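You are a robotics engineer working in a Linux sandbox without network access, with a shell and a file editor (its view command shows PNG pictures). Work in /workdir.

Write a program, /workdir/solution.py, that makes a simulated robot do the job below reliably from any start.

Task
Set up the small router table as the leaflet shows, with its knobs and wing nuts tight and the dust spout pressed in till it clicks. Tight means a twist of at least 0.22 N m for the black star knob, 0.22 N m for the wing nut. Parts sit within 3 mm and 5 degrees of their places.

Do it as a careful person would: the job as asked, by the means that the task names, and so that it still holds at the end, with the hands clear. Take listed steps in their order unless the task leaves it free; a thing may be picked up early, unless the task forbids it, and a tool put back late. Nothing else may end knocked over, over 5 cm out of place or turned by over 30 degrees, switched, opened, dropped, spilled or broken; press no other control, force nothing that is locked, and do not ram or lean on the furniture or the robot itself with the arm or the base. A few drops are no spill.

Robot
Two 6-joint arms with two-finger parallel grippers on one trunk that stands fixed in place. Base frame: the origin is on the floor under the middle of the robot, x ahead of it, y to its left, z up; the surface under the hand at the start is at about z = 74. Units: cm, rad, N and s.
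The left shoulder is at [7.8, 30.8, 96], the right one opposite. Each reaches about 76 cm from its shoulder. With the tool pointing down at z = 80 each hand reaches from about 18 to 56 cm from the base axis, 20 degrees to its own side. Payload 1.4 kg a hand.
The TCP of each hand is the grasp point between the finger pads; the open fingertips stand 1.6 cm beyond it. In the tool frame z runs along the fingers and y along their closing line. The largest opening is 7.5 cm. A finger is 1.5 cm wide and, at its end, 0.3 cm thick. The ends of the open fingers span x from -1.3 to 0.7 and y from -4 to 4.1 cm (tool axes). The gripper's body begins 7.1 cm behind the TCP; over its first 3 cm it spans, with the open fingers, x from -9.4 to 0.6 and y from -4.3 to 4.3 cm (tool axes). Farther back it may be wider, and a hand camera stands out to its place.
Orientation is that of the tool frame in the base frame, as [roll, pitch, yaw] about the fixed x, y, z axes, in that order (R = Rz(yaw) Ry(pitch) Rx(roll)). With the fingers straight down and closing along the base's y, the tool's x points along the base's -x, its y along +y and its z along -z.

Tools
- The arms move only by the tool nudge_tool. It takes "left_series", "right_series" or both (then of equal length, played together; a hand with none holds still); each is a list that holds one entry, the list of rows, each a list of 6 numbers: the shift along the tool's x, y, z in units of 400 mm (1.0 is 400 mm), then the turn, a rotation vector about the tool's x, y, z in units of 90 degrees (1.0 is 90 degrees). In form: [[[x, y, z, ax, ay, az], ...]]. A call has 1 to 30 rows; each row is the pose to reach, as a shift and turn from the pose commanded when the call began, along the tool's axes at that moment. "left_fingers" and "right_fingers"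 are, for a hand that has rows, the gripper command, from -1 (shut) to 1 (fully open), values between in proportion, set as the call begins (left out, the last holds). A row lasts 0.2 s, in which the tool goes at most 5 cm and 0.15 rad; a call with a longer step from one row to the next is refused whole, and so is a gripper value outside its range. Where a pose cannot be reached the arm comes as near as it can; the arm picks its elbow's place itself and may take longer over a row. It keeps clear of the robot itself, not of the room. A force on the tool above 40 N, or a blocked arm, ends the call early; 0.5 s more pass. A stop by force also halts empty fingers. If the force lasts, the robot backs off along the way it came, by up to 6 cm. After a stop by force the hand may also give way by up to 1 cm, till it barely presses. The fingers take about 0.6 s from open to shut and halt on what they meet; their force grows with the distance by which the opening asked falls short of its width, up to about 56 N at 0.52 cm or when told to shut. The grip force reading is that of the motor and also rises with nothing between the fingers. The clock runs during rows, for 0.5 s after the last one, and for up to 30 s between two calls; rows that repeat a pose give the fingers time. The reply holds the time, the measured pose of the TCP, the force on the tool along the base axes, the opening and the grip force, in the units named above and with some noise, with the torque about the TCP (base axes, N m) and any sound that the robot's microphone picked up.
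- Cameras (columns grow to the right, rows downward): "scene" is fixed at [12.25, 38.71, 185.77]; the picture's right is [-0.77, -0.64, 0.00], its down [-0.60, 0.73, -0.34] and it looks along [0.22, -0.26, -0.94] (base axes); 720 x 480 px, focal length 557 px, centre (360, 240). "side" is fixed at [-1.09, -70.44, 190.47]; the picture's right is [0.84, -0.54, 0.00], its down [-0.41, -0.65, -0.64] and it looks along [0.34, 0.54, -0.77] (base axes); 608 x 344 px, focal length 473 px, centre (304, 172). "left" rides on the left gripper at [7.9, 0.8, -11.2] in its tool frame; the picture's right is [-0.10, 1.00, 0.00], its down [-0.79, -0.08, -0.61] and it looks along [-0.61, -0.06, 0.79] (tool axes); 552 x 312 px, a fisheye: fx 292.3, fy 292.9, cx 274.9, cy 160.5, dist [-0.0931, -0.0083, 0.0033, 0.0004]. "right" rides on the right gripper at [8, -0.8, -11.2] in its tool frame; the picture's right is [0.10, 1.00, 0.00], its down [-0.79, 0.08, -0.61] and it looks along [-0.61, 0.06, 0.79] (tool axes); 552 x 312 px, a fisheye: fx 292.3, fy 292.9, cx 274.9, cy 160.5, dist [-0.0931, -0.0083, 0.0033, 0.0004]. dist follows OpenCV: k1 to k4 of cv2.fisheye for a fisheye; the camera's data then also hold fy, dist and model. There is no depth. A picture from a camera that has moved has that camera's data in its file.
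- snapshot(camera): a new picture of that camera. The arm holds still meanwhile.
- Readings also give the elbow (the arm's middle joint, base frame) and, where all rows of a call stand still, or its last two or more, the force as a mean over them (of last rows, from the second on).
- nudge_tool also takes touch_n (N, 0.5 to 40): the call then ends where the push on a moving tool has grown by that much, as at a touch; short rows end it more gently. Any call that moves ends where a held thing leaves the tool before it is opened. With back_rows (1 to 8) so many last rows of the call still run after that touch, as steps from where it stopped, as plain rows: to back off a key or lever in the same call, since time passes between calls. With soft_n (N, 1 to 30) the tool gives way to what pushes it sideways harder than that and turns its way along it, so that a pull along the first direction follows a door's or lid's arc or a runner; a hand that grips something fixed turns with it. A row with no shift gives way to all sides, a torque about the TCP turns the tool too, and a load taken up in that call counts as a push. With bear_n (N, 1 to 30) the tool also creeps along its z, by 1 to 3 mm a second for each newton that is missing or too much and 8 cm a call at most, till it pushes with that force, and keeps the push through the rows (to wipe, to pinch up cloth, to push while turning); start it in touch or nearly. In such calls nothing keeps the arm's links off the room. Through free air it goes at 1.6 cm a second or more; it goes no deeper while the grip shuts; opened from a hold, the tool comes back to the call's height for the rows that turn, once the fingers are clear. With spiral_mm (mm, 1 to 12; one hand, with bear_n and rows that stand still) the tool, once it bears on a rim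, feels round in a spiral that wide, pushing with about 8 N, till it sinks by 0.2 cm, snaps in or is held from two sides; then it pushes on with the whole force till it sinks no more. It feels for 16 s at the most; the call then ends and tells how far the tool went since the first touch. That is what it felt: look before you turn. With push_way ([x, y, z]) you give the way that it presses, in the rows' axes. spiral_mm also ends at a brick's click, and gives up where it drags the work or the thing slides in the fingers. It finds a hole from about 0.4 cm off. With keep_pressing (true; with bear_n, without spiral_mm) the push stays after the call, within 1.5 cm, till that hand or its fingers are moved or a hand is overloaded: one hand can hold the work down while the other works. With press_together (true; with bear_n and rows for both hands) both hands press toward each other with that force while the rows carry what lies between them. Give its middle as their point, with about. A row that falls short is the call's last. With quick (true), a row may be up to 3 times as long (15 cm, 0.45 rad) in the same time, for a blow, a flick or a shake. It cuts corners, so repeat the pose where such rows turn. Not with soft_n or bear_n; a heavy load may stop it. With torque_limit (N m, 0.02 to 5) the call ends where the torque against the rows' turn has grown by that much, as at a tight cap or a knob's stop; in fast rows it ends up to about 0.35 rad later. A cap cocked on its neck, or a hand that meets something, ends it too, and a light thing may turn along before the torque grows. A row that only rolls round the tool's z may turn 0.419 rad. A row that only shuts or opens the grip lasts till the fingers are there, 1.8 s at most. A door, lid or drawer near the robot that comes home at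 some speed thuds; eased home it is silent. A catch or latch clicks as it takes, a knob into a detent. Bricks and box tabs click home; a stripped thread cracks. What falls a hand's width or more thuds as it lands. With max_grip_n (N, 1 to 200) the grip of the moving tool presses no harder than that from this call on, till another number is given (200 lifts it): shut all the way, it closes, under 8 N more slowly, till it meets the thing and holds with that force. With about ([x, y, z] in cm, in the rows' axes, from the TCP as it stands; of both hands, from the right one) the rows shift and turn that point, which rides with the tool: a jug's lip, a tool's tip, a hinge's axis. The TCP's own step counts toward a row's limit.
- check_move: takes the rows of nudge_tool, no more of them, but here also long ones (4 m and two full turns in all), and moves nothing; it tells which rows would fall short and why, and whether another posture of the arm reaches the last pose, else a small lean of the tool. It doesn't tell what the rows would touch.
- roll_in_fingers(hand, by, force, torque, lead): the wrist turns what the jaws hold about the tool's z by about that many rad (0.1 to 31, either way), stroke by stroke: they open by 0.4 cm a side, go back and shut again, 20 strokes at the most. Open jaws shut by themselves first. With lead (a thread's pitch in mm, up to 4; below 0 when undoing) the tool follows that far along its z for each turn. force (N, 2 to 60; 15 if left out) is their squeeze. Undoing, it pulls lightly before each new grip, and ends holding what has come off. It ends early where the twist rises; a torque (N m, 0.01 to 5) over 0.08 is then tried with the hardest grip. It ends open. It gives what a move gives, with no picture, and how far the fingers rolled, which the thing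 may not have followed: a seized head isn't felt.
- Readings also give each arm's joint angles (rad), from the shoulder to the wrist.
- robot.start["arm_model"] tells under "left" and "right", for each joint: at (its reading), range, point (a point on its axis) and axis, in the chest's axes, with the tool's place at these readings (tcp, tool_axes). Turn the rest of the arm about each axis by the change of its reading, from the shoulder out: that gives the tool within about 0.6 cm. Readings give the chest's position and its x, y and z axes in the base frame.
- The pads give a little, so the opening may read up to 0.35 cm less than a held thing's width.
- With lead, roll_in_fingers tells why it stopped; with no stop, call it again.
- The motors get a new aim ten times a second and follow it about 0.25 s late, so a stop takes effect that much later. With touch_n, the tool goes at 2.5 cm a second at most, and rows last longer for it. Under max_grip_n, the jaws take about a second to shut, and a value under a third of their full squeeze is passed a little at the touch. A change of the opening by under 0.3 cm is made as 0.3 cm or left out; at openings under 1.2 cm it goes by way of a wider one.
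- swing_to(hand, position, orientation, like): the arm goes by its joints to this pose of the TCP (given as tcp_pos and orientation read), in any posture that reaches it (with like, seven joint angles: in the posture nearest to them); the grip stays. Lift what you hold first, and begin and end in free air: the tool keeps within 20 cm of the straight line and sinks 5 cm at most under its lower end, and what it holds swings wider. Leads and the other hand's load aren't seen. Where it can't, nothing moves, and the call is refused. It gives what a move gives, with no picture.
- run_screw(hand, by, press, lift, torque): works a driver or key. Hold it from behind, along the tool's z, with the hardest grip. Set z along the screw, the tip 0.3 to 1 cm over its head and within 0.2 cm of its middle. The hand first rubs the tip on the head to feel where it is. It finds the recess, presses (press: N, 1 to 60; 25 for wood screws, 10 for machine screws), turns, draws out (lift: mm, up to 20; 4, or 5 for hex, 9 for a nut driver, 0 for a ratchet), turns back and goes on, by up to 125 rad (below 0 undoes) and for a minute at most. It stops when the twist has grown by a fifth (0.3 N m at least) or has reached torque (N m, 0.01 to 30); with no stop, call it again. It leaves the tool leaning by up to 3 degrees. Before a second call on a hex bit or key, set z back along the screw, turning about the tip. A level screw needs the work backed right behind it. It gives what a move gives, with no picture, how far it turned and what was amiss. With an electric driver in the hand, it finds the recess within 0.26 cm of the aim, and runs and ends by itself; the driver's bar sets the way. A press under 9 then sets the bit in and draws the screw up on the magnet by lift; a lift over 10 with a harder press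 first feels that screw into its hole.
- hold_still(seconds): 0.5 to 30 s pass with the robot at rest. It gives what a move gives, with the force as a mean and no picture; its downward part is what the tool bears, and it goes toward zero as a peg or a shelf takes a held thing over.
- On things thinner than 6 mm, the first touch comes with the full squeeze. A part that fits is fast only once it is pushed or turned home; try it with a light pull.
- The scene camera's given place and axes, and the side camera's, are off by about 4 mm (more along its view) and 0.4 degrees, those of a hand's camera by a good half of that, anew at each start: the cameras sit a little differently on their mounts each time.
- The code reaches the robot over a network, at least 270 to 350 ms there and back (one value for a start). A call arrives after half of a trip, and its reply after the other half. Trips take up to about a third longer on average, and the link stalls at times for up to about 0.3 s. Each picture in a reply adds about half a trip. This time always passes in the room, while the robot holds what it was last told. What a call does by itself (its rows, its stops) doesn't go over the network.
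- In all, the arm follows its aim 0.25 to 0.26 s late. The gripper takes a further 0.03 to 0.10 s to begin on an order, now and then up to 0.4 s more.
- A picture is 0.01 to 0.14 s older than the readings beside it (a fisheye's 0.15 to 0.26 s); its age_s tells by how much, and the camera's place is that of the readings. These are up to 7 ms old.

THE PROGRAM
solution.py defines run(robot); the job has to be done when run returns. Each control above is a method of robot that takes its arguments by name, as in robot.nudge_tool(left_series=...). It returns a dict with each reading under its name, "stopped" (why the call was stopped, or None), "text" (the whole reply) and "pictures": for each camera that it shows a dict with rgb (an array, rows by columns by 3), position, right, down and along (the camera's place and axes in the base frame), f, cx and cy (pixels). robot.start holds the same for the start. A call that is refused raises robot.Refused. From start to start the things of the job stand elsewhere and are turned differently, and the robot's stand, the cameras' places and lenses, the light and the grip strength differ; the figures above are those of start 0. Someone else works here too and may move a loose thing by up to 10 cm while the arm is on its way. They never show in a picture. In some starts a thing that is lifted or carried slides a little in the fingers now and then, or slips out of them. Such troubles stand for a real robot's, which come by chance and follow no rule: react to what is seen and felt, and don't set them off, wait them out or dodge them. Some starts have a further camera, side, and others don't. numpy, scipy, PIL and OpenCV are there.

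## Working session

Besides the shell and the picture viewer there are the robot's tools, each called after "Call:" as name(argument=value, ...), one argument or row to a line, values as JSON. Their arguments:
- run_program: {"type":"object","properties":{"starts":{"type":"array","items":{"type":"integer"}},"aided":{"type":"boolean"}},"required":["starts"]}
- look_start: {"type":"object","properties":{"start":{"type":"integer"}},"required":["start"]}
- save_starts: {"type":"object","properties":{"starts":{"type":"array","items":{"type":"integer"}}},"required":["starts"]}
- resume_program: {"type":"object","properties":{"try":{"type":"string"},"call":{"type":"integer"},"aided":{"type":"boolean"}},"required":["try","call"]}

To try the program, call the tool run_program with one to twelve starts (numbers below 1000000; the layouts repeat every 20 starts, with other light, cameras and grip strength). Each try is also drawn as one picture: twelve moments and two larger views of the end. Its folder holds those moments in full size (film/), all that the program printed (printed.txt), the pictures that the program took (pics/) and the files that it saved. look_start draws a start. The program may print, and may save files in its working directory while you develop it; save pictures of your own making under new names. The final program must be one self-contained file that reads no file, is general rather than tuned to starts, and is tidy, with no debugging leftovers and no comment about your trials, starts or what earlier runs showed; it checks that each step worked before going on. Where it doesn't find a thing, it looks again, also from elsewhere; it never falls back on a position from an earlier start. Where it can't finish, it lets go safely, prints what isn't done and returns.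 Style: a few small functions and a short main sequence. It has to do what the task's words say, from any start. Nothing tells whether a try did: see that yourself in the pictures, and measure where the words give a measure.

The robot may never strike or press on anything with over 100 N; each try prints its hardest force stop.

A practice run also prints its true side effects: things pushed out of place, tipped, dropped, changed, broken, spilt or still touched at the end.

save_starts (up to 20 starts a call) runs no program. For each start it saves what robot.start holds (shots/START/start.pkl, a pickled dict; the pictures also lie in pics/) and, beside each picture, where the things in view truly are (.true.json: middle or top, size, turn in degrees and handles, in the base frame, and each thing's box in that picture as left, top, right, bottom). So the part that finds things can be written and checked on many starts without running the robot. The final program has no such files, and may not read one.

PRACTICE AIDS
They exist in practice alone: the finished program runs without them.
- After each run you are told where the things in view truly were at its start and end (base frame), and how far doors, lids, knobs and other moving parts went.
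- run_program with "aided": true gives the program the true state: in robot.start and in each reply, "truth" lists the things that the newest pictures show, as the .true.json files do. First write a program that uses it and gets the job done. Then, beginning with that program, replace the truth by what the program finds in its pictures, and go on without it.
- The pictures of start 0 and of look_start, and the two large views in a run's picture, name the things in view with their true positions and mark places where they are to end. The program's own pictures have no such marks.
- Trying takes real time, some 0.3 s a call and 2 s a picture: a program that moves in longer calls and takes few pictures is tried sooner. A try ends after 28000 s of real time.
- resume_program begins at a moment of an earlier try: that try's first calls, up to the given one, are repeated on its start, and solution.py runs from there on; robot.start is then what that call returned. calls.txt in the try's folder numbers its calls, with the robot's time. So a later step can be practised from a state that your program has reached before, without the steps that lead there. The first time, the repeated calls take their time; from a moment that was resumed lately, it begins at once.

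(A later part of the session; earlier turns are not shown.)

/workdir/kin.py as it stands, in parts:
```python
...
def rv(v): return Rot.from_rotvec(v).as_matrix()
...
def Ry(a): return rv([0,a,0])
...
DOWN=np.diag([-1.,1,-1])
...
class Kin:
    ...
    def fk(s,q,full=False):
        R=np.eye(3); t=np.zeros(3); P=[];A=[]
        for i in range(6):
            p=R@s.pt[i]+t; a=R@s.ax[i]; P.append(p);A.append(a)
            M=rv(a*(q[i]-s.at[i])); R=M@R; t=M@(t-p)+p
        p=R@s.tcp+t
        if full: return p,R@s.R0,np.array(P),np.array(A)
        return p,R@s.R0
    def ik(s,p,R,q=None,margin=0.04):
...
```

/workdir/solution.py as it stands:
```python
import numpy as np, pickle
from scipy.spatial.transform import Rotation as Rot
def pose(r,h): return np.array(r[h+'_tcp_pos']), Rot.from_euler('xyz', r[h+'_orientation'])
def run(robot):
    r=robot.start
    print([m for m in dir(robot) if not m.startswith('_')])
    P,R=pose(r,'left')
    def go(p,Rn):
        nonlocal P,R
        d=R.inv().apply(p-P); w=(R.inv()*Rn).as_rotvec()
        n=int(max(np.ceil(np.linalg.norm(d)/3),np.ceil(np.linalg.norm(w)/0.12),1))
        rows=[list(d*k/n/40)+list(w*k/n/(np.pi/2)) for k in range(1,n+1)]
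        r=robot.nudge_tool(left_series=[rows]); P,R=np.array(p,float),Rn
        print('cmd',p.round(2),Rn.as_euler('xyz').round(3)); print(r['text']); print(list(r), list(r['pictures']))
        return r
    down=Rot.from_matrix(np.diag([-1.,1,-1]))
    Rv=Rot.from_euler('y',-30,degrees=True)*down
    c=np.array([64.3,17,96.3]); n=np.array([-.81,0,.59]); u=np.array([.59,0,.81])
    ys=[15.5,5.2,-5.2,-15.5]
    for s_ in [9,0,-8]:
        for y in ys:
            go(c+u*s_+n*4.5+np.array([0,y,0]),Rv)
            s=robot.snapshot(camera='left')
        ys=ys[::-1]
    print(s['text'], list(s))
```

```bash
cd /workdir; cat > dev_arm.py <<'E'
class Arm:
    def __init__(s,robot,h):
        s.robot=robot; s.h=h; s.kin=Kin(robot.start if 'arm_model' in robot.start else START,h); s.read(robot.start)
    def read(s,r):
        s.r=r; h=s.h
        s.p=np.array(r[h+'_tcp_pos']); s.R=Rot.from_euler('xyz',r[h+'_orientation']).as_matrix()
        s.q=np.array(r[h+'_joint angles'])[J]; s.f=np.array(r[h+'_wrist_force']); s.w=r[h+'_width']
        return r
    def shift(s,dp,dw=(0,0,0),step=3,hold=0,**kw):
        d=s.R.T@np.array(dp,float); w=s.R.T@np.array(dw,float)
        n=int(max(np.ceil(np.linalg.norm(d)/step),np.ceil(np.linalg.norm(w)/0.12),1))
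        rows=[[float(x) for x in np.r_[d*k/n/40,w*k/n/(np.pi/2)]] for k in range(1,n+1)]
        rows+=[rows[-1]]*hold
        if 'fingers' in kw: kw[s.h+'_fingers']=kw.pop('fingers')
        return s.read(s.robot.nudge_tool(**{s.h+'_series':[rows]},**kw))
    def go(s,p,R,n=1,**kw):
        for i in range(n):
            s.shift(np.array(p)-s.p,Rot.from_matrix(R@s.R.T).as_rotvec(),**kw)
            print('go',np.round(p,2),'err',(s.p-p).round(2),np.degrees(Rot.from_matrix(s.R@R.T).as_rotvec()).round(1),'F',s.f,s.r['stopped'],[k for k in s.r if 'reach' in k])
E
cat > main.py <<'E'
def run(robot):
    L=Arm(robot,'left'); Rr=Arm(robot,'right')
    Rr.go(np.array([25,-35,100.]),DOWN)
    c=np.array([64.3,17,96.3]); n=np.array([-.81,0,.59]); u=np.array([.59,0,.81])
    ys=[15.5,5.2,-5.2,-15.5]
    L.go(np.array([42,30,102.]),Ry(-.7)@DOWN)
    for s_ in [11,1,-8]:
        for y in ys:
            p=c+u*s_+n*4+np.array([0,y,0])
            for tilt in range(30,85,3):
                R=Ry(-np.radians(tilt))@DOWN
                if L.kin.ik(p,R,margin=.08)[1]<.05: break
            print('tilt',tilt)
            L.go(p,R,n=2)
            s=robot.snapshot(camera='left')
        ys=ys[::-1]
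E
cat kin.py dev_arm.py main.py > solution.py
```

```text
(no output)
```

Call:
run_program(
  starts=[2],
)

```text
start 2: the program ran to its end; ended at 43 s after 38 calls; force stops 0; side effects: none; picture: runs/003_start2/film.png
truly, at the start (base frame, cm): small router table middle [35.3, 16.8, 79.6], turned -92.0 degrees; router fence middle [37.6, 41.8, 76.4], turned 1.0 degrees; orange bit guard middle [53.3, -17.9, 76.1], turned -151.0 degrees; red stop block middle [29.1, -7.9, 75.8], turned -37.0 degrees; wooden riser middle [37.4, 71.4, 74.6], turned -172.0 degrees; yellow featherboard middle [48.4, 62.0, 74.6], turned -158.0 degrees; thick white washer middle [51.4, 10.4, 74.4], turned -52.0 degrees; thick white washer middle [22.3, -4.4, 74.4], turned -9.0 degrees; black dust spout middle [61.8, 56.2, 75.9], turned 148.0 degrees; black star knob middle [37.0, -11.2, 75.3], turned -117.0 degrees; wing nut middle [51.4, -29.5, 74.7], turned -52.0 degrees; black star knob middle [32.0, -19.6, 75.3], turned 45.0 degrees; wing nut middle [25.6, -18.3, 74.7], turned 177.0 degrees; router table leaflet middle [64.3, 17.0, 96.3], turned -90.0 degrees
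truly, at the end (base frame, cm): small router table middle [35.3, 16.8, 79.6], turned -92.0 degrees; router fence middle [37.6, 41.8, 76.4], turned 1.0 degrees; orange bit guard middle [53.3, -17.9, 76.1], turned -151.0 degrees; red stop block middle [29.1, -7.9, 75.8], turned -37.0 degrees; wooden riser middle [37.4, 71.4, 74.6], turned -172.0 degrees; yellow featherboard middle [48.4, 62.0, 74.6], turned -158.0 degrees; thick white washer middle [51.4, 10.4, 74.4], turned -52.0 degrees; thick white washer middle [22.3, -4.4, 74.4], turned -9.0 degrees; black dust spout middle [61.8, 56.2, 75.9], turned 148.0 degrees; black star knob middle [37.0, -11.2, 75.3], turned -117.0 degrees; wing nut middle [51.4, -29.5, 74.7], turned -52.0 degrees; black star knob middle [32.0, -19.6, 75.3], turned 45.0 degrees; wing nut middle [25.6, -18.3, 74.7], turned 177.0 degrees; router table leaflet middle [65.4, 16.6, 96.3], turned -90.0 degrees
go [ 25. -35. 100.] err [-0.06  0.01  0.08] [-0.6  1.5 -1.5] F [ 2.3 -0.2  2.5] None []
go [ 42.  30. 102.] err [-0.52 -0.02 -0.67] [0.4 3.  1.5] F [ 4.  -0.6  1.4] None []
tilt 57
go [ 67.55  32.5  107.57] err [ 0.24 -0.9   3.28] [-0.3 -5.5 -0.6] F [-6.6 -1.2 -3. ] None []
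go [ 67.55  32.5  107.57] err [ 0.12 -0.52  2.45] [-0.1 -3.2 -1. ] F [-5.7 -0.8  1.1] None []
tilt 57
go [ 67.55  22.2  107.57] err [0.08 2.32 0.88] [ 0.5 -1.2  0.7] F [-3.6  2.4  2.2] None []
go [ 67.55  22.2  107.57] err [-0.11  0.7   0.32] [ 0.3 -0.2  1.2] F [-6.1  4.2  0.2] None []
tilt 63
go [ 67.55  11.8  107.57] err [-1.17 -0.07 -1.31] [0.5 4.2 0.2] F [-6.8  4.2  2.5] None []
go [ 67.55  11.8  107.57] err [-0.19 -0.72 -1.09] [-0.7  1.7  0.2] F [-0.1  0.3  3.1] None []
tilt 75
go [ 67.55   1.5  107.57] err [-0.56 -0.22 -0.29] [-0.8  1.3 -1.1] F [-5.   3.3  1.4] None []
go [ 67.55   1.5  107.57] err [ 0.31 -0.34 -0.1 ] [-0.8 -0.7 -0.1] F [-7.4  5.2 -0.8] None []
tilt 51
go [61.65  1.5  99.47] err [ 1.35 -0.72  1.77] [-0.5 -5.1 -0.8] F [-2.6  0.8  0.4] None []
go [61.65  1.5  99.47] err [-0.75  0.   -1.8 ] [ 1.3  3.1 -0.3] F [-4.3  1.8 -1.9] None []
tilt 42
go [61.65 11.8  99.47] err [-0.09 -1.16 -1.8 ] [-0.9  1.8  0.6] F [ 5.2 -4.1  3. ] None []
go [61.65 11.8  99.47] err [-0.35  0.9  -1.64] [1.3 2.8 0.2] F [ 6.2 -3.2  2. ] None []
tilt 36
go [61.65 22.2  99.47] err [0.5  0.48 0.45] [ 0.2 -1.6  1.1] F [-1.2  0.4 -1.2] None []
go [61.65 22.2  99.47] err [-0.18  0.1   0.72] [-0.3 -0.3 -0.3] F [-3.6  1.3 -3.2] None []
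tilt 33
go [61.65 32.5  99.47] err [ 0.28 -0.18  1.21] [ 0.4 -1.9  0.4] F [-5.2  0.7 -2.7] None []
go [61.65 32.5  99.47] err [-0.09 -0.25  0.64] [ 0.  -0.2 -1. ] F [ 0.3 -0.9 -0.3] None []
tilt 30
go [56.34 32.5  92.18] err [-1.19 -0.23 -2.46] [-0.5  5.7 -0.6] F [ 5.8 -0.1  0. ] None []
go [56.34 32.5  92.18] err [ 0.2  -0.09  0.23] [-0.1 -1.  -0.5] F [ 5.2 -0.8  0.4] None []
tilt 30
go [56.34 22.2  92.18] err [0.24 0.34 0.8 ] [-0.3 -2.6 -1.2] F [-3.  -0.5 -1. ] None []
go [56.34 22.2  92.18] err [0.45 0.29 1.61] [-0.3 -2.3  0.6] F [-5.4  1.4 -1. ] None []
tilt 30
go [56.34 11.8  92.18] err [ 0.1  -0.42 -0.28] [-0.4  0.5 -0.3] F [-5.3  1.6 -1.2] None []
go [56.34 11.8  92.18] err [-0.15 -0.06 -0.33] [0.2 1.2 0.5] F [ 0.5 -1.1  0.6] None []
tilt 33
go [56.34  1.5  92.18] err [ 0.66 -0.28  0.79] [-1.5 -1.9 -0.6] F [-4.8  2.9 -0.9] None []
go [56.34  1.5  92.18] err [-0.21  0.32  0.02] [0.5 0.7 0.4] F [0.  0.4 0.6] None []
```

```bash
cd /workdir; python3 -c "
import cv2, numpy as np, glob
fs=sorted(glob.glob('runs/003_start2/pics/*_left.png'))[1:]
print(fs)
ims=[cv2.imread(f)[::-1,::-1] for f in fs]
cv2.imwrite('view/a.png',np.vstack([np.hstack(ims[k:k+3]) for k in (0,3,6,9)]))
"
```

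```text
['runs/003_start2/pics/006_left.png', 'runs/003_start2/pics/009_left.png', 'runs/003_start2/pics/013_left.png', 'runs/003_start2/pics/016_left.png', 'runs/003_start2/pics/020_left.png', 'runs/003_start2/pics/023_left.png', 'runs/003_start2/pics/027_left.png', 'runs/003_start2/pics/030_left.png', 'runs/003_start2/pics/034_left.png', 'runs/003_start2/pics/037_left.png', 'runs/003_start2/pics/041_left.png', 'runs/003_start2/pics/044_left.png']
```

View /workdir/view/a.png

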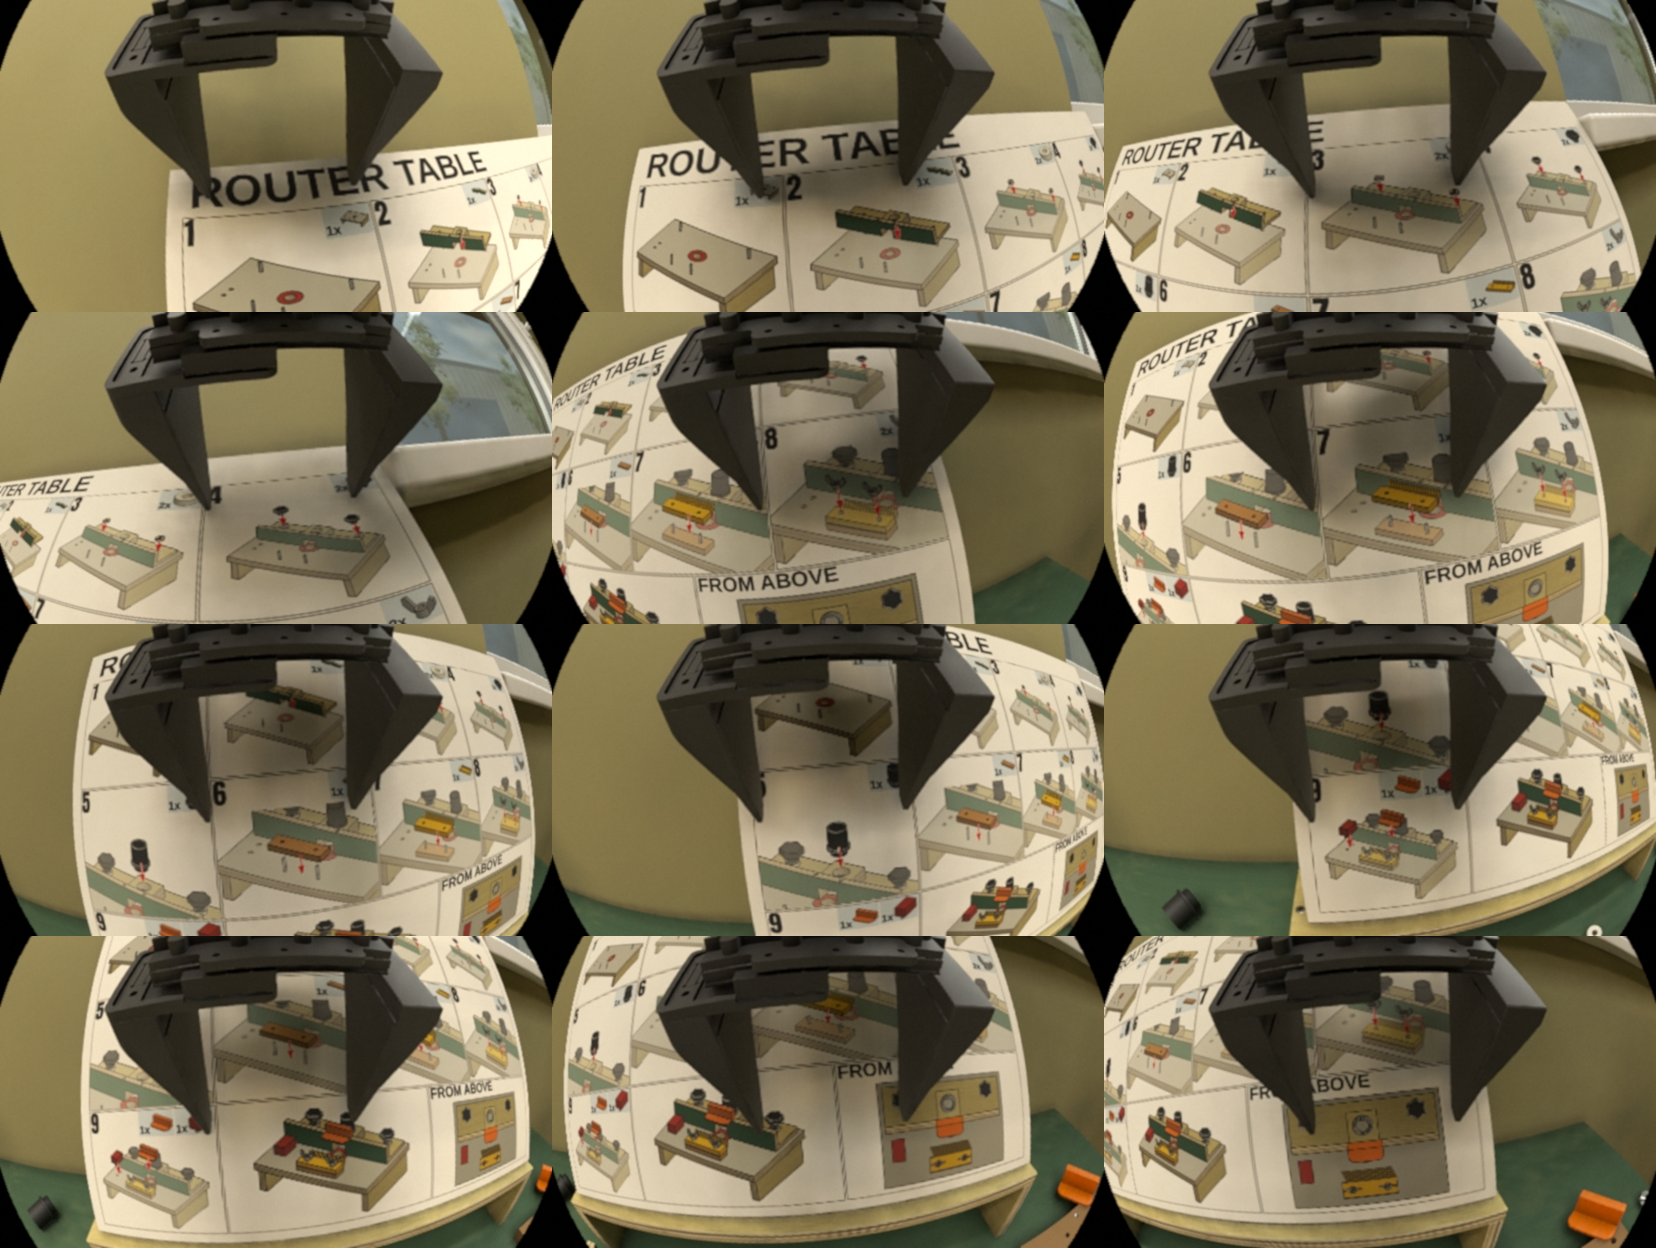

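```bash
cd /workdir; python3 -c "
import cv2, numpy as np, glob
fs=sorted(glob.glob('runs/003_start2/pics/*_left.png'))[1:]
ims=[cv2.imread(f)[::-1,::-1] for f in fs]
def c(i,x,y,w=200,h=140,s=3.8): return cv2.resize(ims[i][y:y+h,x:x+w],None,fx=s,fy=s,interpolation=cv2.INTER_CUBIC)
a=[c(11,160,140),c(9,230,150),c(8,190,140),c(7,190,172),c(1,230,165),c(4,200,110)]
a=[np.clip(x*1.35,0,255).astype('uint8') for x in a]
cv2.imwrite('view/a.png',np.vstack([np.hstack(a[k:k+2]) for k in (0,2,4)]))
"
```

```text
(no output)
```

View /workdir/view/a.png

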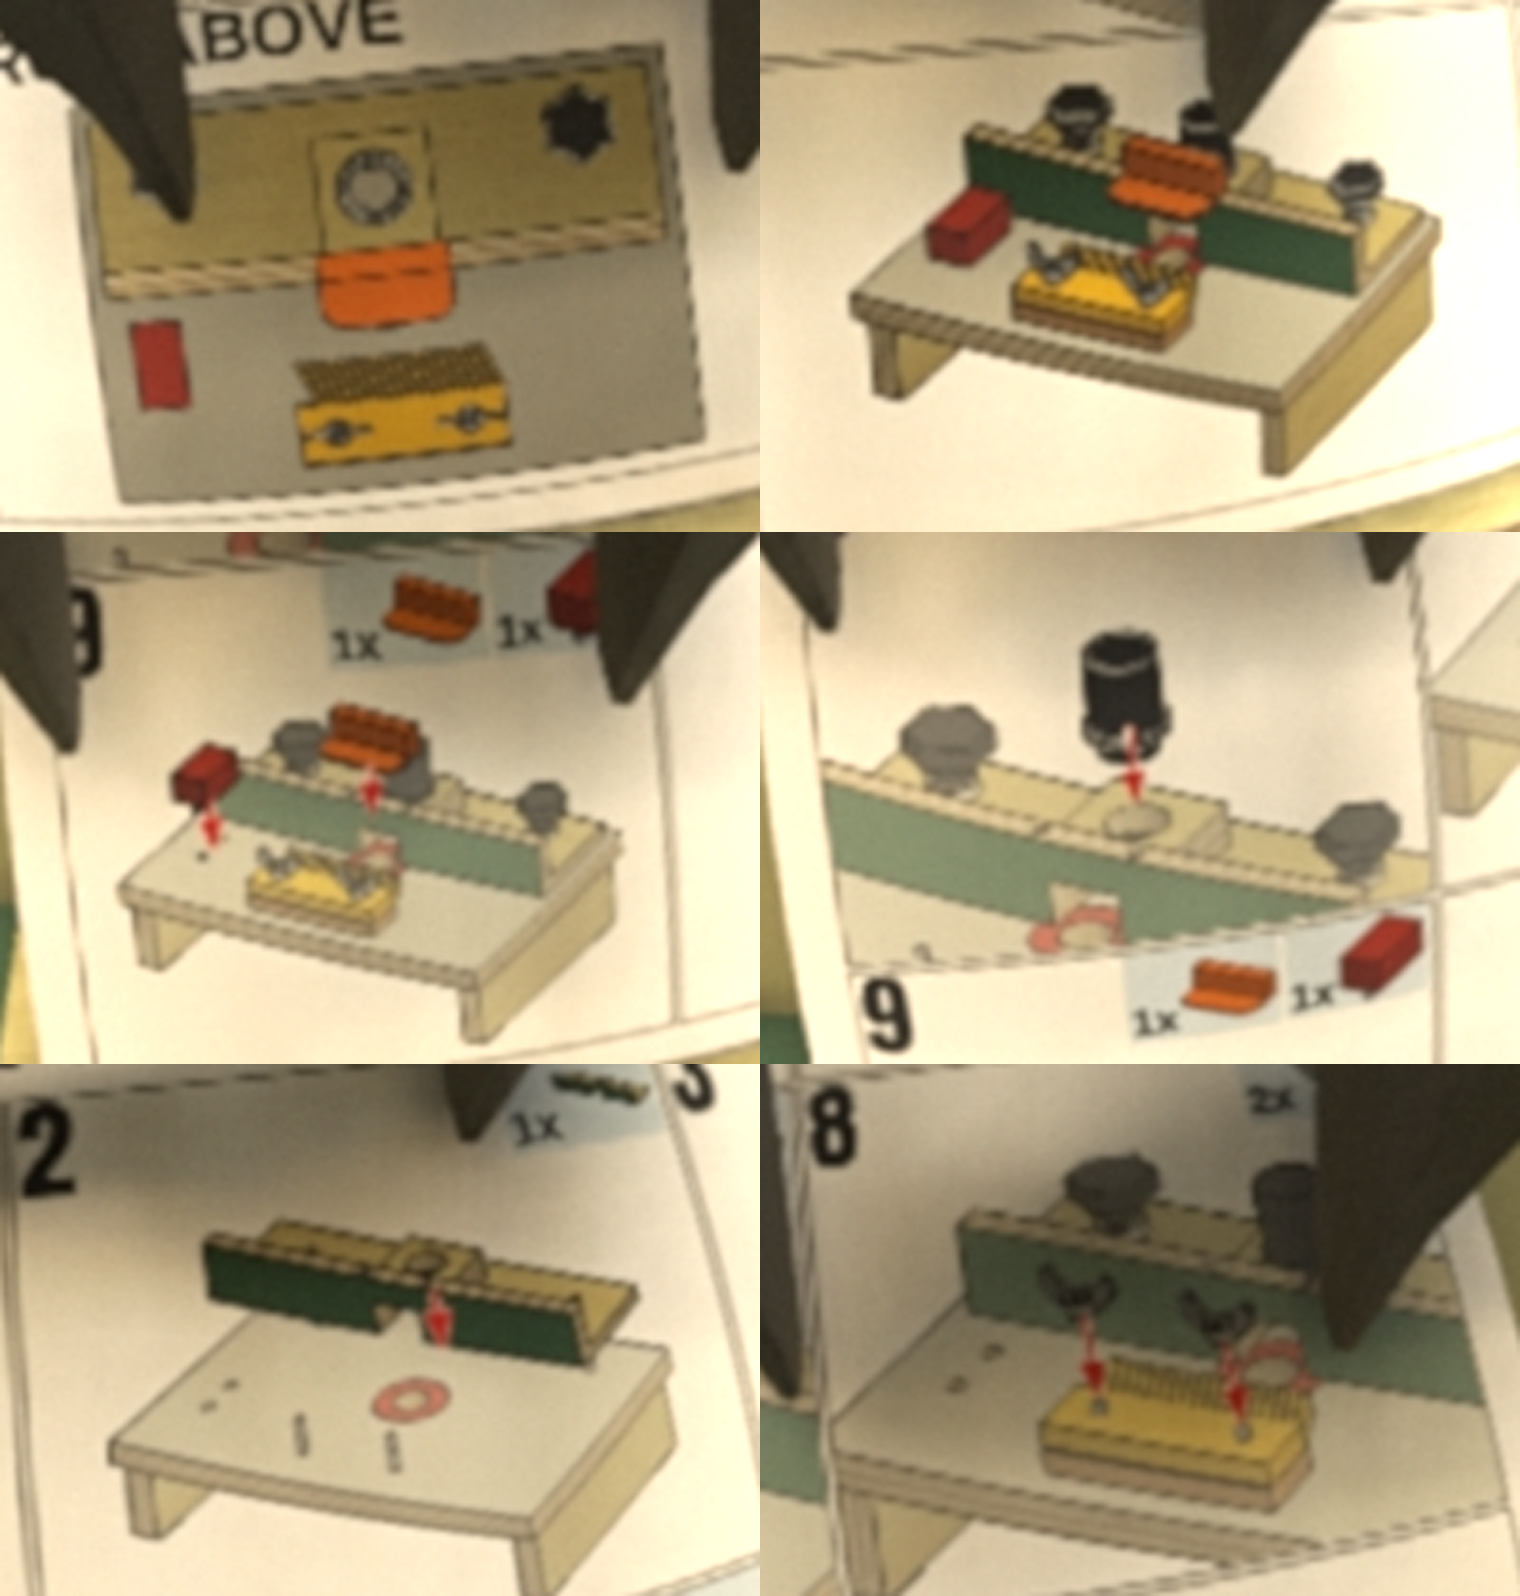

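```bash
cd /workdir
cat > main.py <<'E'
import pickle
class Cmd(Arm):
    def sync(s,p,R):
        s.read(s.robot.swing_to(hand=s.h,position=[float(x) for x in p],orientation=[float(x) for x in Rot.from_matrix(R).as_euler('xyz')]))
        s.cp=np.array(p,float); s.cR=R; s.log('swing')
    def log(s,tag):
        q,e=s.kin.ik(s.cp,s.cR,s.q,margin=0)
        LOG.append(dict(tag=tag,cp=s.cp,cR=s.cR,cq=q,p=s.p,R=s.R,q=s.q,f=s.f,m=s.r[s.h+'_moment'],t=s.r['time_s'],stopped=s.r['stopped']))
    def rows(s,poses,tag='',**kw):
        rows=[[float(x) for x in np.r_[s.cR.T@(p-s.cp)/40,Rot.from_matrix(s.cR.T@R).as_rotvec()/(np.pi/2)]] for p,R in poses]
        s.read(s.robot.nudge_tool(**{s.h+'_series':[rows]},**kw)); s.cp,s.cR=poses[-1]; s.log(tag)
    def to(s,p,R,tag='',**kw):
        w=Rot.from_matrix(R@s.cR.T).as_rotvec(); d=p-s.cp
        n=int(max(np.ceil(np.linalg.norm(d)/3),np.ceil(np.linalg.norm(w)/0.12),1))
        s.rows([(s.cp+d*k/n,rv(w*k/n)@s.cR) for k in range(1,n+1)],tag,**kw)
LOG=[]
def run(robot):
    L=Cmd(robot,'left')
    P0=np.array([45,25,91.])
    L.sync(P0,DOWN)
    for i in range(3):
        L.read(robot.hold_still(seconds=1+i)); L.log('hold')
    q0=L.kin.ik(P0,DOWN)[0]
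    for j in range(6):
        for d in [.01,.02,.03,.04,.05,.04,.03,.02,.01,0,-.01,-.02,-.03,-.04,-.05,-.04,-.03,-.02,-.01,0]:
            q=q0.copy(); q[j]+=d*(1 if j<3 else 1.5)
            L.to(*L.kin.fk(q),tag=f'j{j}')
    rng=np.random.default_rng(0)
    for k in range(6):
        p=P0+rng.uniform(-1,1,3)*[3,8,2]
        L.to(p,DOWN,'move')
        q0=L.kin.ik(p,DOWN)[0]
        A=np.array([.02,.02,.02,.04,.04,.04])
        seq=[L.kin.fk(q0+A*a*(-1)**i) for i,a in enumerate(np.linspace(1,0,8)) for rep in range(2)]
        L.rows(seq,'dither')
    pickle.dump(LOG,open('log.pkl','wb'))
E
cat kin.py dev_arm.py main.py > solution.py
```

```text
(no output)
```

Call:
run_program(
  starts=[1,4,8],
  aided=true,
)

```text
start 1: the program crashed; ended at 134 s after 126 calls; force stops 0; side effects: none; picture: runs/004_start1/film.png
truly, at the start (base frame, cm): small router table middle [40.1, 22.8, 79.6], turned -84.0 degrees; router fence middle [48.1, 49.9, 76.4], turned -4.0 degrees; orange bit guard middle [37.5, -5.2, 75.3], turned 0.0 degrees; red stop block middle [36.1, -15.1, 75.8], turned 18.0 degrees; wooden riser middle [34.2, 70.8, 74.6], turned 80.0 degrees; yellow featherboard middle [44.9, 60.7, 74.6], turned 8.0 degrees; thick white washer middle [56.2, 4.7, 74.4], turned -142.0 degrees; thick white washer middle [27.7, -11.3, 74.4], turned -96.0 degrees; black dust spout middle [58.4, 73.0, 75.9], turned -10.0 degrees; black star knob middle [42.7, -19.2, 75.3], turned -57.0 degrees; wing nut middle [44.9, -5.2, 74.7], turned 139.0 degrees; black star knob middle [30.8, -23.3, 75.3], turned -96.0 degrees; wing nut middle [64.8, -8.5, 74.7], turned 108.0 degrees; router table leaflet middle [69.3, 22.0, 96.3], turned -90.0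 degrees
truly, at the end (base frame, cm): small router table middle [40.1, 22.8, 79.6], turned -84.0 degrees; router fence middle [48.1, 49.9, 76.4], turned -4.0 degrees; orange bit guard middle [37.5, -5.2, 75.3], turned 0.0 degrees; red stop block middle [36.1, -15.1, 75.8], turned 18.0 degrees; wooden riser middle [34.2, 70.8, 74.6], turned 80.0 degrees; yellow featherboard middle [44.9, 60.7, 74.6], turned 8.0 degrees; thick white washer middle [56.2, 4.7, 74.4], turned -142.0 degrees; thick white washer middle [27.7, -11.3, 74.4], turned -96.0 degrees; black dust spout middle [58.4, 73.0, 75.9], turned -10.0 degrees; black star knob middle [42.7, -19.2, 75.3], turned -57.0 degrees; wing nut middle [44.9, -5.2, 74.7], turned 139.0 degrees; black star knob middle [30.8, -23.3, 75.3], turned -96.0 degrees; wing nut middle [64.8, -8.5, 74.7], turned 108.0 degrees; router table leaflet middle [69.3, 22.0, 96.3], turned -90.0 degrees
Traceback (most recent call last):
  File "solution.py", line 87, in run
    L.rows(seq,'dither')
    ~~~~~~^^^^^^^^^^^^^^
  File "solution.py", line 63, in rows
    s.read(s.robot.nudge_tool(**{s.h+'_series':[rows]},**kw)); s.cp,s.cR=poses[-1]; s.log(tag)
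           ~~~~~~~~~~~~~~~~~~^^^^^^^^^^^^^^^^^^^^^^^^^^^^^^^
Refused: row 3 steps farther than a row can; nothing moved

start 4: the program crashed; ended at 142 s after 126 calls; force stops 0; side effects: none; picture: runs/004_start4/film.png
truly, at the start (base frame, cm): small router table middle [51.5, 16.6, 79.6], turned -91.0 degrees; router fence middle [48.6, 41.9, 76.4], turned -5.0 degrees; orange bit guard middle [37.5, -27.2, 75.3], turned -175.0 degrees; red stop block middle [45.1, -14.0, 75.8], turned 114.0 degrees; wooden riser middle [40.9, 63.2, 74.6], turned 108.0 degrees; yellow featherboard middle [50.7, 60.2, 74.6], turned -88.0 degrees; thick white washer middle [57.0, -27.6, 74.4], turned -100.0 degrees; thick white washer middle [36.1, 19.5, 74.4], turned 126.0 degrees; black dust spout middle [65.9, 56.3, 75.9], turned -128.0 degrees; black star knob middle [48.7, -20.9, 75.3], turned -116.0 degrees; wing nut middle [38.6, -12.5, 74.7], turned 2.0 degrees; black star knob middle [41.3, -4.6, 75.3], turned 2.0 degrees; wing nut middle [40.9, -21.7, 74.7], turned 91.0 degrees
truly, at the end (base frame, cm): small router table middle [51.5, 16.6, 79.6], turned -91.0 degrees; router fence middle [48.6, 41.9, 76.4], turned -5.0 degrees; orange bit guard middle [37.5, -27.2, 75.3], turned -175.0 degrees; red stop block middle [45.1, -14.0, 75.8], turned 114.0 degrees; wooden riser middle [40.9, 63.2, 74.6], turned 108.0 degrees; yellow featherboard middle [50.7, 60.2, 74.6], turned -88.0 degrees; thick white washer middle [57.0, -27.6, 74.4], turned -100.0 degrees; thick white washer middle [36.1, 19.5, 74.4], turned 126.0 degrees; black dust spout middle [65.9, 56.3, 75.9], turned -128.0 degrees; black star knob middle [48.7, -20.9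, 75.3], turned -116.0 degrees; wing nut middle [38.6, -12.5, 74.7], turned 2.0 degrees; black star knob middle [41.3, -4.6, 75.3], turned 2.0 degrees; wing nut middle [40.9, -21.7, 74.7], turned 91.0 degrees; router table leaflet middle [74.3, 17.0, 96.3], turned -90.0 degrees
Traceback (most recent call last):
  File "solution.py", line 87, in run
    L.rows(seq,'dither')
    ~~~~~~^^^^^^^^^^^^^^
  File "solution.py", line 63, in rows
    s.read(s.robot.nudge_tool(**{s.h+'_series':[rows]},**kw)); s.cp,s.cR=poses[-1]; s.log(tag)
           ~~~~~~~~~~~~~~~~~~^^^^^^^^^^^^^^^^^^^^^^^^^^^^^^^
Refused: row 3 steps farther than a row can; nothing moved

start 8: the program crashed; ended at 136 s after 126 calls; force stops 0; side effects: none; picture: runs/004_start8/film.png
truly, at the start (base frame, cm): small router table middle [46.4, 17.2, 79.6], turned -91.0 degrees; router fence middle [50.3, 42.9, 76.4], turned 10.0 degrees; orange bit guard middle [42.3, -25.7, 75.3], turned -104.0 degrees; red stop block middle [49.8, -9.9, 75.8], turned 164.0 degrees; wooden riser middle [48.9, 68.6, 74.6], turned -89.0 degrees; yellow featherboard middle [76.0, 48.4, 74.6], turned -101.0 degrees; thick white washer middle [70.4, -24.5, 74.4], turned -54.0 degrees; thick white washer middle [71.1, -8.0, 74.4], turned -54.0 degrees; black dust spout middle [38.0, 56.2, 75.9], turned -57.0 degrees; black star knob middle [49.4, -3.0, 75.3], turned 179.0 degrees; wing nut middle [52.8, -22.4, 74.7], turned 178.0 degrees; black star knob middle [42.4, -7.3, 75.3], turned -129.0 degrees; wing nut middle [40.4, -14.3, 74.7], turned 137.0 degrees
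truly, at the end (base frame, cm): small router table middle [46.4, 17.2, 79.6], turned -91.0 degrees; router fence middle [50.3, 42.9, 76.4], turned 10.0 degrees; orange bit guard middle [42.3, -25.7, 75.3], turned -104.0 degrees; red stop block middle [49.8, -9.9, 75.8], turned 164.0 degrees; wooden riser middle [48.9, 68.6, 74.6], turned -89.0 degrees; yellow featherboard middle [76.0, 48.4, 74.6], turned -101.0 degrees; thick white washer middle [70.4, -24.5, 74.4], turned -54.0 degrees; thick white washer middle [71.1, -8.0, 74.4], turned -54.0 degrees; black dust spout middle [38.0, 56.2, 75.9], turned -57.0 degrees; black star knob middle [49.4, -3.0, 75.3], turned 179.0 degrees; wing nut middle [52.8, -22.4, 74.7], turned 178.0 degrees; black star knob middle [42.4, -7.3, 75.3], turned -129.0 degrees; wing nut middle [40.4, -14.3, 74.7], turned 137.0 degrees; router table leaflet middle [74.3, 17.0, 96.3], turned -90.0 degrees
Traceback (most recent call last):
  File "solution.py", line 87, in run
    L.rows(seq,'dither')
    ~~~~~~^^^^^^^^^^^^^^
  File "solution.py", line 63, in rows
    s.read(s.robot.nudge_tool(**{s.h+'_series':[rows]},**kw)); s.cp,s.cR=poses[-1]; s.log(tag)
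           ~~~~~~~~~~~~~~~~~~^^^^^^^^^^^^^^^^^^^^^^^^^^^^^^^
Refused: row 3 steps farther than a row can; nothing moved
```

```bash
cd /workdir; ls runs runs/*start1
```

```text
runs:
002_start2
003_start2
004_start1
004_start4
004_start8

runs/004_start1:
calls.txt
film
film.png
pics
printed.txt
solution.py
```

```bash
cd /workdir; python3 - <<'E'
s=open('main.py').read()
s=s.replace("def run(robot):","def run(robot):\n    try: work(robot)\n    finally: pickle.dump(LOG,open('log.pkl','wb'))\ndef work(robot):")
s=s.replace("A=np.array([.02,.02,.02,.04,.04,.04])","A=np.array([.02,.02,-.025,.04,.03,.03])*(0.6 if k%2 else 1)")
s=s.replace("    pickle.dump(LOG,open('log.pkl','wb'))\n","") if False else s
open('main.py','w').write(s)
E
cat kin.py dev_arm.py main.py > solution.py
```

```text
(no output)
```

Call:
run_program(
  starts=[1],
  aided=true,
)

```text
start 1: the program ran to its end; ended at 166 s after 136 calls; force stops 0; side effects: none; picture: runs/005_start1/film.png
truly, at the start (base frame, cm): small router table middle [40.1, 22.8, 79.6], turned -84.0 degrees; router fence middle [48.1, 49.9, 76.4], turned -4.0 degrees; orange bit guard middle [37.5, -5.2, 75.3], turned 0.0 degrees; red stop block middle [36.1, -15.1, 75.8], turned 18.0 degrees; wooden riser middle [34.2, 70.8, 74.6], turned 80.0 degrees; yellow featherboard middle [44.9, 60.7, 74.6], turned 8.0 degrees; thick white washer middle [56.2, 4.7, 74.4], turned -142.0 degrees; thick white washer middle [27.7, -11.3, 74.4], turned -96.0 degrees; black dust spout middle [58.4, 73.0, 75.9], turned -10.0 degrees; black star knob middle [42.7, -19.2, 75.3], turned -57.0 degrees; wing nut middle [44.9, -5.2, 74.7], turned 139.0 degrees; black star knob middle [30.8, -23.3,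 75.3], turned -96.0 degrees; wing nut middle [64.8, -8.5, 74.7], turned 108.0 degrees; router table leaflet middle [69.3, 22.0, 96.3], turned -90.0 degrees
truly, at the end (base frame, cm): small router table middle [40.1, 22.8, 79.6], turned -84.0 degrees; router fence middle [48.1, 49.9, 76.4], turned -4.0 degrees; orange bit guard middle [37.5, -5.2, 75.3], turned 0.0 degrees; red stop block middle [36.1, -15.1, 75.8], turned 18.0 degrees; wooden riser middle [34.2, 70.8, 74.6], turned 80.0 degrees; yellow featherboard middle [44.9, 60.7, 74.6], turned 8.0 degrees; thick white washer middle [56.2, 4.7, 74.4], turned -142.0 degrees; thick white washer middle [27.7, -11.3, 74.4], turned -96.0 degrees; black dust spout middle [58.4, 73.0, 75.9], turned -10.0 degrees; black star knob middle [42.7, -19.2, 75.3], turned -57.0 degrees; wing nut middle [44.9, -5.2, 74.7], turned 139.0 degrees; black star knob middle [30.8, -23.3, 75.3], turned -96.0 degrees; wing nut middle [64.8, -8.5, 74.7], turned 108.0 degrees; router table leaflet middle [69.3, 22.0, 96.3], turned -90.0 degrees
```

```bash
cd /workdir; d=$(ls -d runs/* | tail -1); ls $d; python3 - <<E
import pickle,numpy as np
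np.set_printoptions(precision=1,suppress=True,linewidth=170)
L=pickle.load(open('$d/log.pkl','rb'))
q0=L[0]['cq']
for i,l in enumerate(L):
    if l['tag'][0]=='j':
        j=int(l['tag'][1])
        if L[i-1]['tag']!=l['tag']: print(); print(l['tag'],end=' ')
        print(f"{(l['cq'][j]-q0[j])*1000:.0f}:{(l['q'][j]-q0[j])*1000:.0f}",end=' ')
    else: print(l['tag'],l['t'],(l['q']-l['cq'])*1000,(l['p']-l['cp'])*10,l['f'],l['m'])
E
```

```text
calls.txt
film
film.png
log.pkl
pics
printed.txt
solution.py
swing 1.2 [-14.  -11.7  36.5  17.7  19.2  42.1] [-11.8   7.9  -2.3] [-4.7  0.8 -1.8] [0.02, 0.03, 0.07]
hold 3.0 [ -7.1 -11.5  15.3  15.8  17.1  14.1] [-6.7  5.1  1.1] [-3.9  1.1 -0.3] [0.03, 0.03, 0.03]
hold 5.8 [-5.1 -9.5 15.4 13.7 17.1 14.1] [-6.4  4.9  1.3] [-3.8  0.4 -1.5] [0.05, 0.04, 0.05]
hold 9.6 [-5.1 -9.5 13.3 13.8 17.1 14.1] [-6.   4.8  1.5] [-3.4  0.3 -1. ] [0.03, 0.01, 0.05]

j0 10:2 20:14 30:23 40:35 50:42 40:39 30:37 20:26 10:16 0:5 -10:-5 -20:-16 -30:-24 -40:-35 -50:-43 -40:-42 -30:-38 -20:-24 -10:-19 0:-7 
j1 10:-8 20:-8 30:2 40:14 50:27 40:27 30:27 20:27 10:27 -0:27 -10:25 -20:21 -30:9 -40:-5 -50:-14 -40:-14 -30:-12 -20:-12 -10:-12 -0:-12 
j2 11:-0 20:5 30:5 40:16 50:24 40:23 30:23 20:23 10:21 0:14 -10:4 -20:-5 -30:-9 -40:-28 -50:-38 -40:-38 -30:-37 -20:-37 -10:-33 0:-24 
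j3 15:12 30:14 45:25 60:33 75:54 60:54 45:51 30:49 15:45 0:35 -15:14 -30:-9 -45:-17 -60:-33 -75:-51 -60:-52 -45:-52 -30:-51 -15:-35 -0:-21 
j4 15:14 30:17 45:24 60:35 75:52 60:52 45:50 30:49 15:40 -0:22 -15:10 -30:-7 -45:-19 -60:-35 -75:-47 -60:-51 -45:-49 -30:-47 -15:-39 -0:-25 
j5 15:7 30:11 45:25 60:40 75:54 60:60 45:56 30:47 15:35 -0:19 -15:4 -30:-10 -45:-29 -60:-43 -75:-56 -60:-59 -45:-57 -30:-49 -15:-35 -0:-19 move 134.0 [ -6.2 -22.   25.5  14.  -17.8 -25.1] [-8.5  2.1  3.8] [-5.7  1.6 -0.3] [-0.02, 0.04, -0.03]
dither 138.0 [ -0.2 -10.8   6.2  -3.9   0.2  -2.1] [-0.5 -0.1  2.5] [-1.6  0.2  0.1] [0.02, -0.02, 0.04]
move 139.6 [  0.1  32.2 -20.9  -9.8   2.2  19.1] [ 6.4 -0.6 -7.4] [ 5.5 -0.5  0.8] [-0.04, -0.04, 0.1]
dither 143.6 [ 0.1 23.5 -2.4 -0.7  2.1  3.1] [-0.5  0.3 -7.9] [ 0.  -0.5 -0.1] [-0.01, 0.0, 0.0]
move 144.8 [ -4.4 -23.3  28.9 -27.    1.9 -16.4] [-0.1  2.6  1.1] [-5.1  1.  -1.3] [0.02, -0.03, -0.08]
dither 148.8 [  0.6 -14.5  13.2  -2.1   2.2   2.7] [-2.3 -0.4  2.3] [-3.9 -0.5 -1. ] [-0.01, -0.01, 0.02]
move 150.0 [  4.  -27.   32.7  11.8   2.2  18. ] [-9.6 -2.2  3.7] [-5.8  0.  -1.9] [-0.05, 0.05, 0.06]
dither 154.0 [  3.  -19.5  10.6   5.4   3.2   6. ] [-2.7 -0.7  5.6] [-2.2 -0.3  0.8] [0.02, 0.04, 0.0]
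move 155.8 [ -5.4 -24.7  18.6 -30.4  -1.8 -28.3] [4.8 1.9 5.1] [-6.3  1.8 -1.4] [0.05, -0.06, -0.08]
dither 159.8 [ -0.4 -12.2   2.7  -0.9   0.2  -2.3] [-0.2  0.1  3.9] [ 1.1 -1.2  0.3] [0.02, 0.0, -0.01]
move 161.7 [  0.3  36.6 -12.7  23.6   3.2  24.4] [-4.2 -0.8 -8.8] [4.6 1.  1. ] [-0.01, 0.11, 0.04]
dither 165.8 [ 2.3 22.9 -1.1  4.6  5.1  3.4] [-2.5 -0.3 -8. ] [ 1.7 -1.2  0. ] [0.02, 0.02, -0.04]
```

```bash
cd /workdir; python3 - <<'E'
import pickle,numpy as np
from kin import *
np.set_printoptions(precision=3,suppress=True,linewidth=170)
L=pickle.load(open('runs/005_start1/log.pkl','rb'))
k=Kin(pickle.load(open('shots/1/start.pkl','rb')),'left')
T=[];D=[];E=[]
for l in L[1:]:
    q,e=k.ik(l['p'],l['R'],l['q'],0)
    E.append(q-l['q'])
    p,R,P,A=k.fk(q,True)
    T.append(np.cross(A,p-P)@l['f']/100+A@l['m']); D.append(q-l['cq'])
T=np.array(T);D=np.array(D)
print('ik-q mean,std',np.mean(E,0)*1e3,np.std(E,0)*1e3)
for j in range(6):
    a=np.polyfit(D[:,j],T[:,j],1); print(j,a,np.std(T[:,j]-np.polyval(a,D[:,j])))
p,R,P,A=k.fk(L[1]['q'],True)
E
```

```text
ik-q mean,std [ 0.3   -0.91   1.947 -1.102 -0.118  0.256] [0.732 1.088 1.468 1.324 0.801 0.916]
0 [22.231  0.007] 0.21139993541782634
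1 [-1.769  0.063] 0.3750244726417068
2 [47.468  0.207] 0.4768792551159225
3 [13.33   0.199] 0.49955525034622694
4 [2.884 0.008] 0.09756565642710445
5 [ 2.473 -0.006] 0.03361388033555141
```

```bash
cd /workdir; python3 - <<'E'
import pickle,numpy as np
from kin import *
np.set_printoptions(precision=2,suppress=True,linewidth=170)
L=pickle.load(open('runs/005_start1/log.pkl','rb'))
k=Kin(pickle.load(open('shots/1/start.pkl','rb')),'left')
for l in L[0:4]+L[4::9]:
    p,R=k.fk(l['q'])
    print(l['tag'],l['q'].tolist(),(l['p']-p)*10,Rot.from_matrix(l['R']@R.T).as_rotvec()*1000, l['f'],l['m'])
E
```

```text
swing [0.101, 0.663, 1.236, 1.285, 1.59, 0.157] [ 0.16 -0.19  0.05] [-0.93 -1.03  0.47] [-4.7  0.8 -1.8] [0.02, 0.03, 0.07]
hold [0.108, 0.663, 1.215, 1.283, 1.588, 0.129] [-0.23 -0.61 -0.69] [ 1.06 -0.1  -0.49] [-3.9  1.1 -0.3] [0.03, 0.03, 0.03]
hold [0.11, 0.665, 1.215, 1.281, 1.588, 0.129] [-0.22  0.    0.33] [ 0.08 -1.12 -0.47] [-3.8  0.4 -1.5] [0.05, 0.04, 0.05]
hold [0.11, 0.665, 1.213, 1.281, 1.588, 0.129] [-0.33 -0.04  0.13] [ 0.3   0.87 -0.47] [-3.4  0.3 -1. ] [0.03, 0.01, 0.05]
j0 [0.117, 0.663, 1.213, 1.281, 1.588, 0.129] [-0.5  -0.24 -0.51] [0.57 0.85 0.53] [-0.5  0.6  0.4] [0.05, 0.06, 0.03]
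j0 [0.12, 0.667, 1.206, 1.281, 1.588, 0.124] [-0.34  0.08  0.23] [-0.98 -0.28  1.55] [-3.5  0.1 -0.3] [0.07, 0.02, 0.03]
j0 [0.096, 0.667, 1.204, 1.279, 1.587, 0.124] [-0.67 -0.42  0.1 ] [ 0.49  0.59 -1.46] [-0.8  0.7  0. ] [0.06, 0.07, 0.04]
j1 [0.11, 0.702, 1.201, 1.283, 1.587, 0.124] [-0.02 -0.23 -0.  ] [-0.95 -0.16 -0.53] [-2.7  0.8 -0.4] [0.04, -0.01, 0.02]
j1 [0.112, 0.663, 1.199, 1.279, 1.587, 0.124] [-0.53  0.23 -0.01] [-0.39  0.5   0.54] [-0.4  0.9 -0.9] [0.02, 0.04, 0.04]
j2 [0.112, 0.665, 1.222, 1.279, 1.587, 0.124] [-0.39 -0.23  0.24] [-1.49  0.68 -1.45] [-1.2 -0.3  0.3] [0.05, 0.04, 0.05]
j2 [0.112, 0.667, 1.161, 1.279, 1.585, 0.122] [-0.15 -0.28  0.4 ] [-1.26 -1.04  0.41] [-3.7  0.5 -0.9] [0.02, 0.03, 0.02]
j3 [0.112, 0.667, 1.19, 1.3, 1.585, 0.122] [-0.26 -0.05  0.34] [-0.36  0.34  0.53] [ 1.  -0.2  1.2] [0.06, -0.06, 0.0]
j3 [0.112, 0.667, 1.19, 1.25, 1.583, 0.122] [-0.29  0.32 -0.39] [0.71 0.74 0.48] [-0.2  0.1  0.1] [0.05, 0.07, 0.07]
j4 [0.112, 0.667, 1.192, 1.25, 1.588, 0.122] [-0.08 -0.16 -0.15] [-0.48 -0.65 -1.54] [1.6 0.3 0.5] [-0.06, -0.05, -0.01]
j4 [0.113, 0.667, 1.194, 1.255, 1.581, 0.122] [-0.29 -0.2  -0.12] [-0.38 -1.45 -1.52] [2.4 0.3 0.9] [0.03, -0.01, 0.04]
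j4 [0.113, 0.668, 1.194, 1.257, 1.546, 0.12] [-0.21 -0.67 -0.35] [-0.25  0.37  0.54] [-0.4  0.4  0.4] [-0.04, -0.05, 0.01]
j5 [0.113, 0.668, 1.197, 1.257, 1.553, 0.15] [-0.01 -0.09 -0.27] [ 1.01 -1.34 -0.45] [ 0.7 -0.4 -0.2] [-0.05, -0.03, 0.06]
j5 [0.113, 0.668, 1.197, 1.257, 1.555, 0.066] [-0.16 -0.62 -0.39] [-0.49  0.44 -0.67] [-0.5 -0.4  0. ] [-0.03, -0.02, -0.03]
move [0.003, 0.766, 1.11, 1.283, 1.573, 0.017] [-0.25 -0.19 -0.68] [ 1.14 -0.44 -0.49] [-5.8  0.  -1.9] [-0.05, 0.05, 0.06]
```

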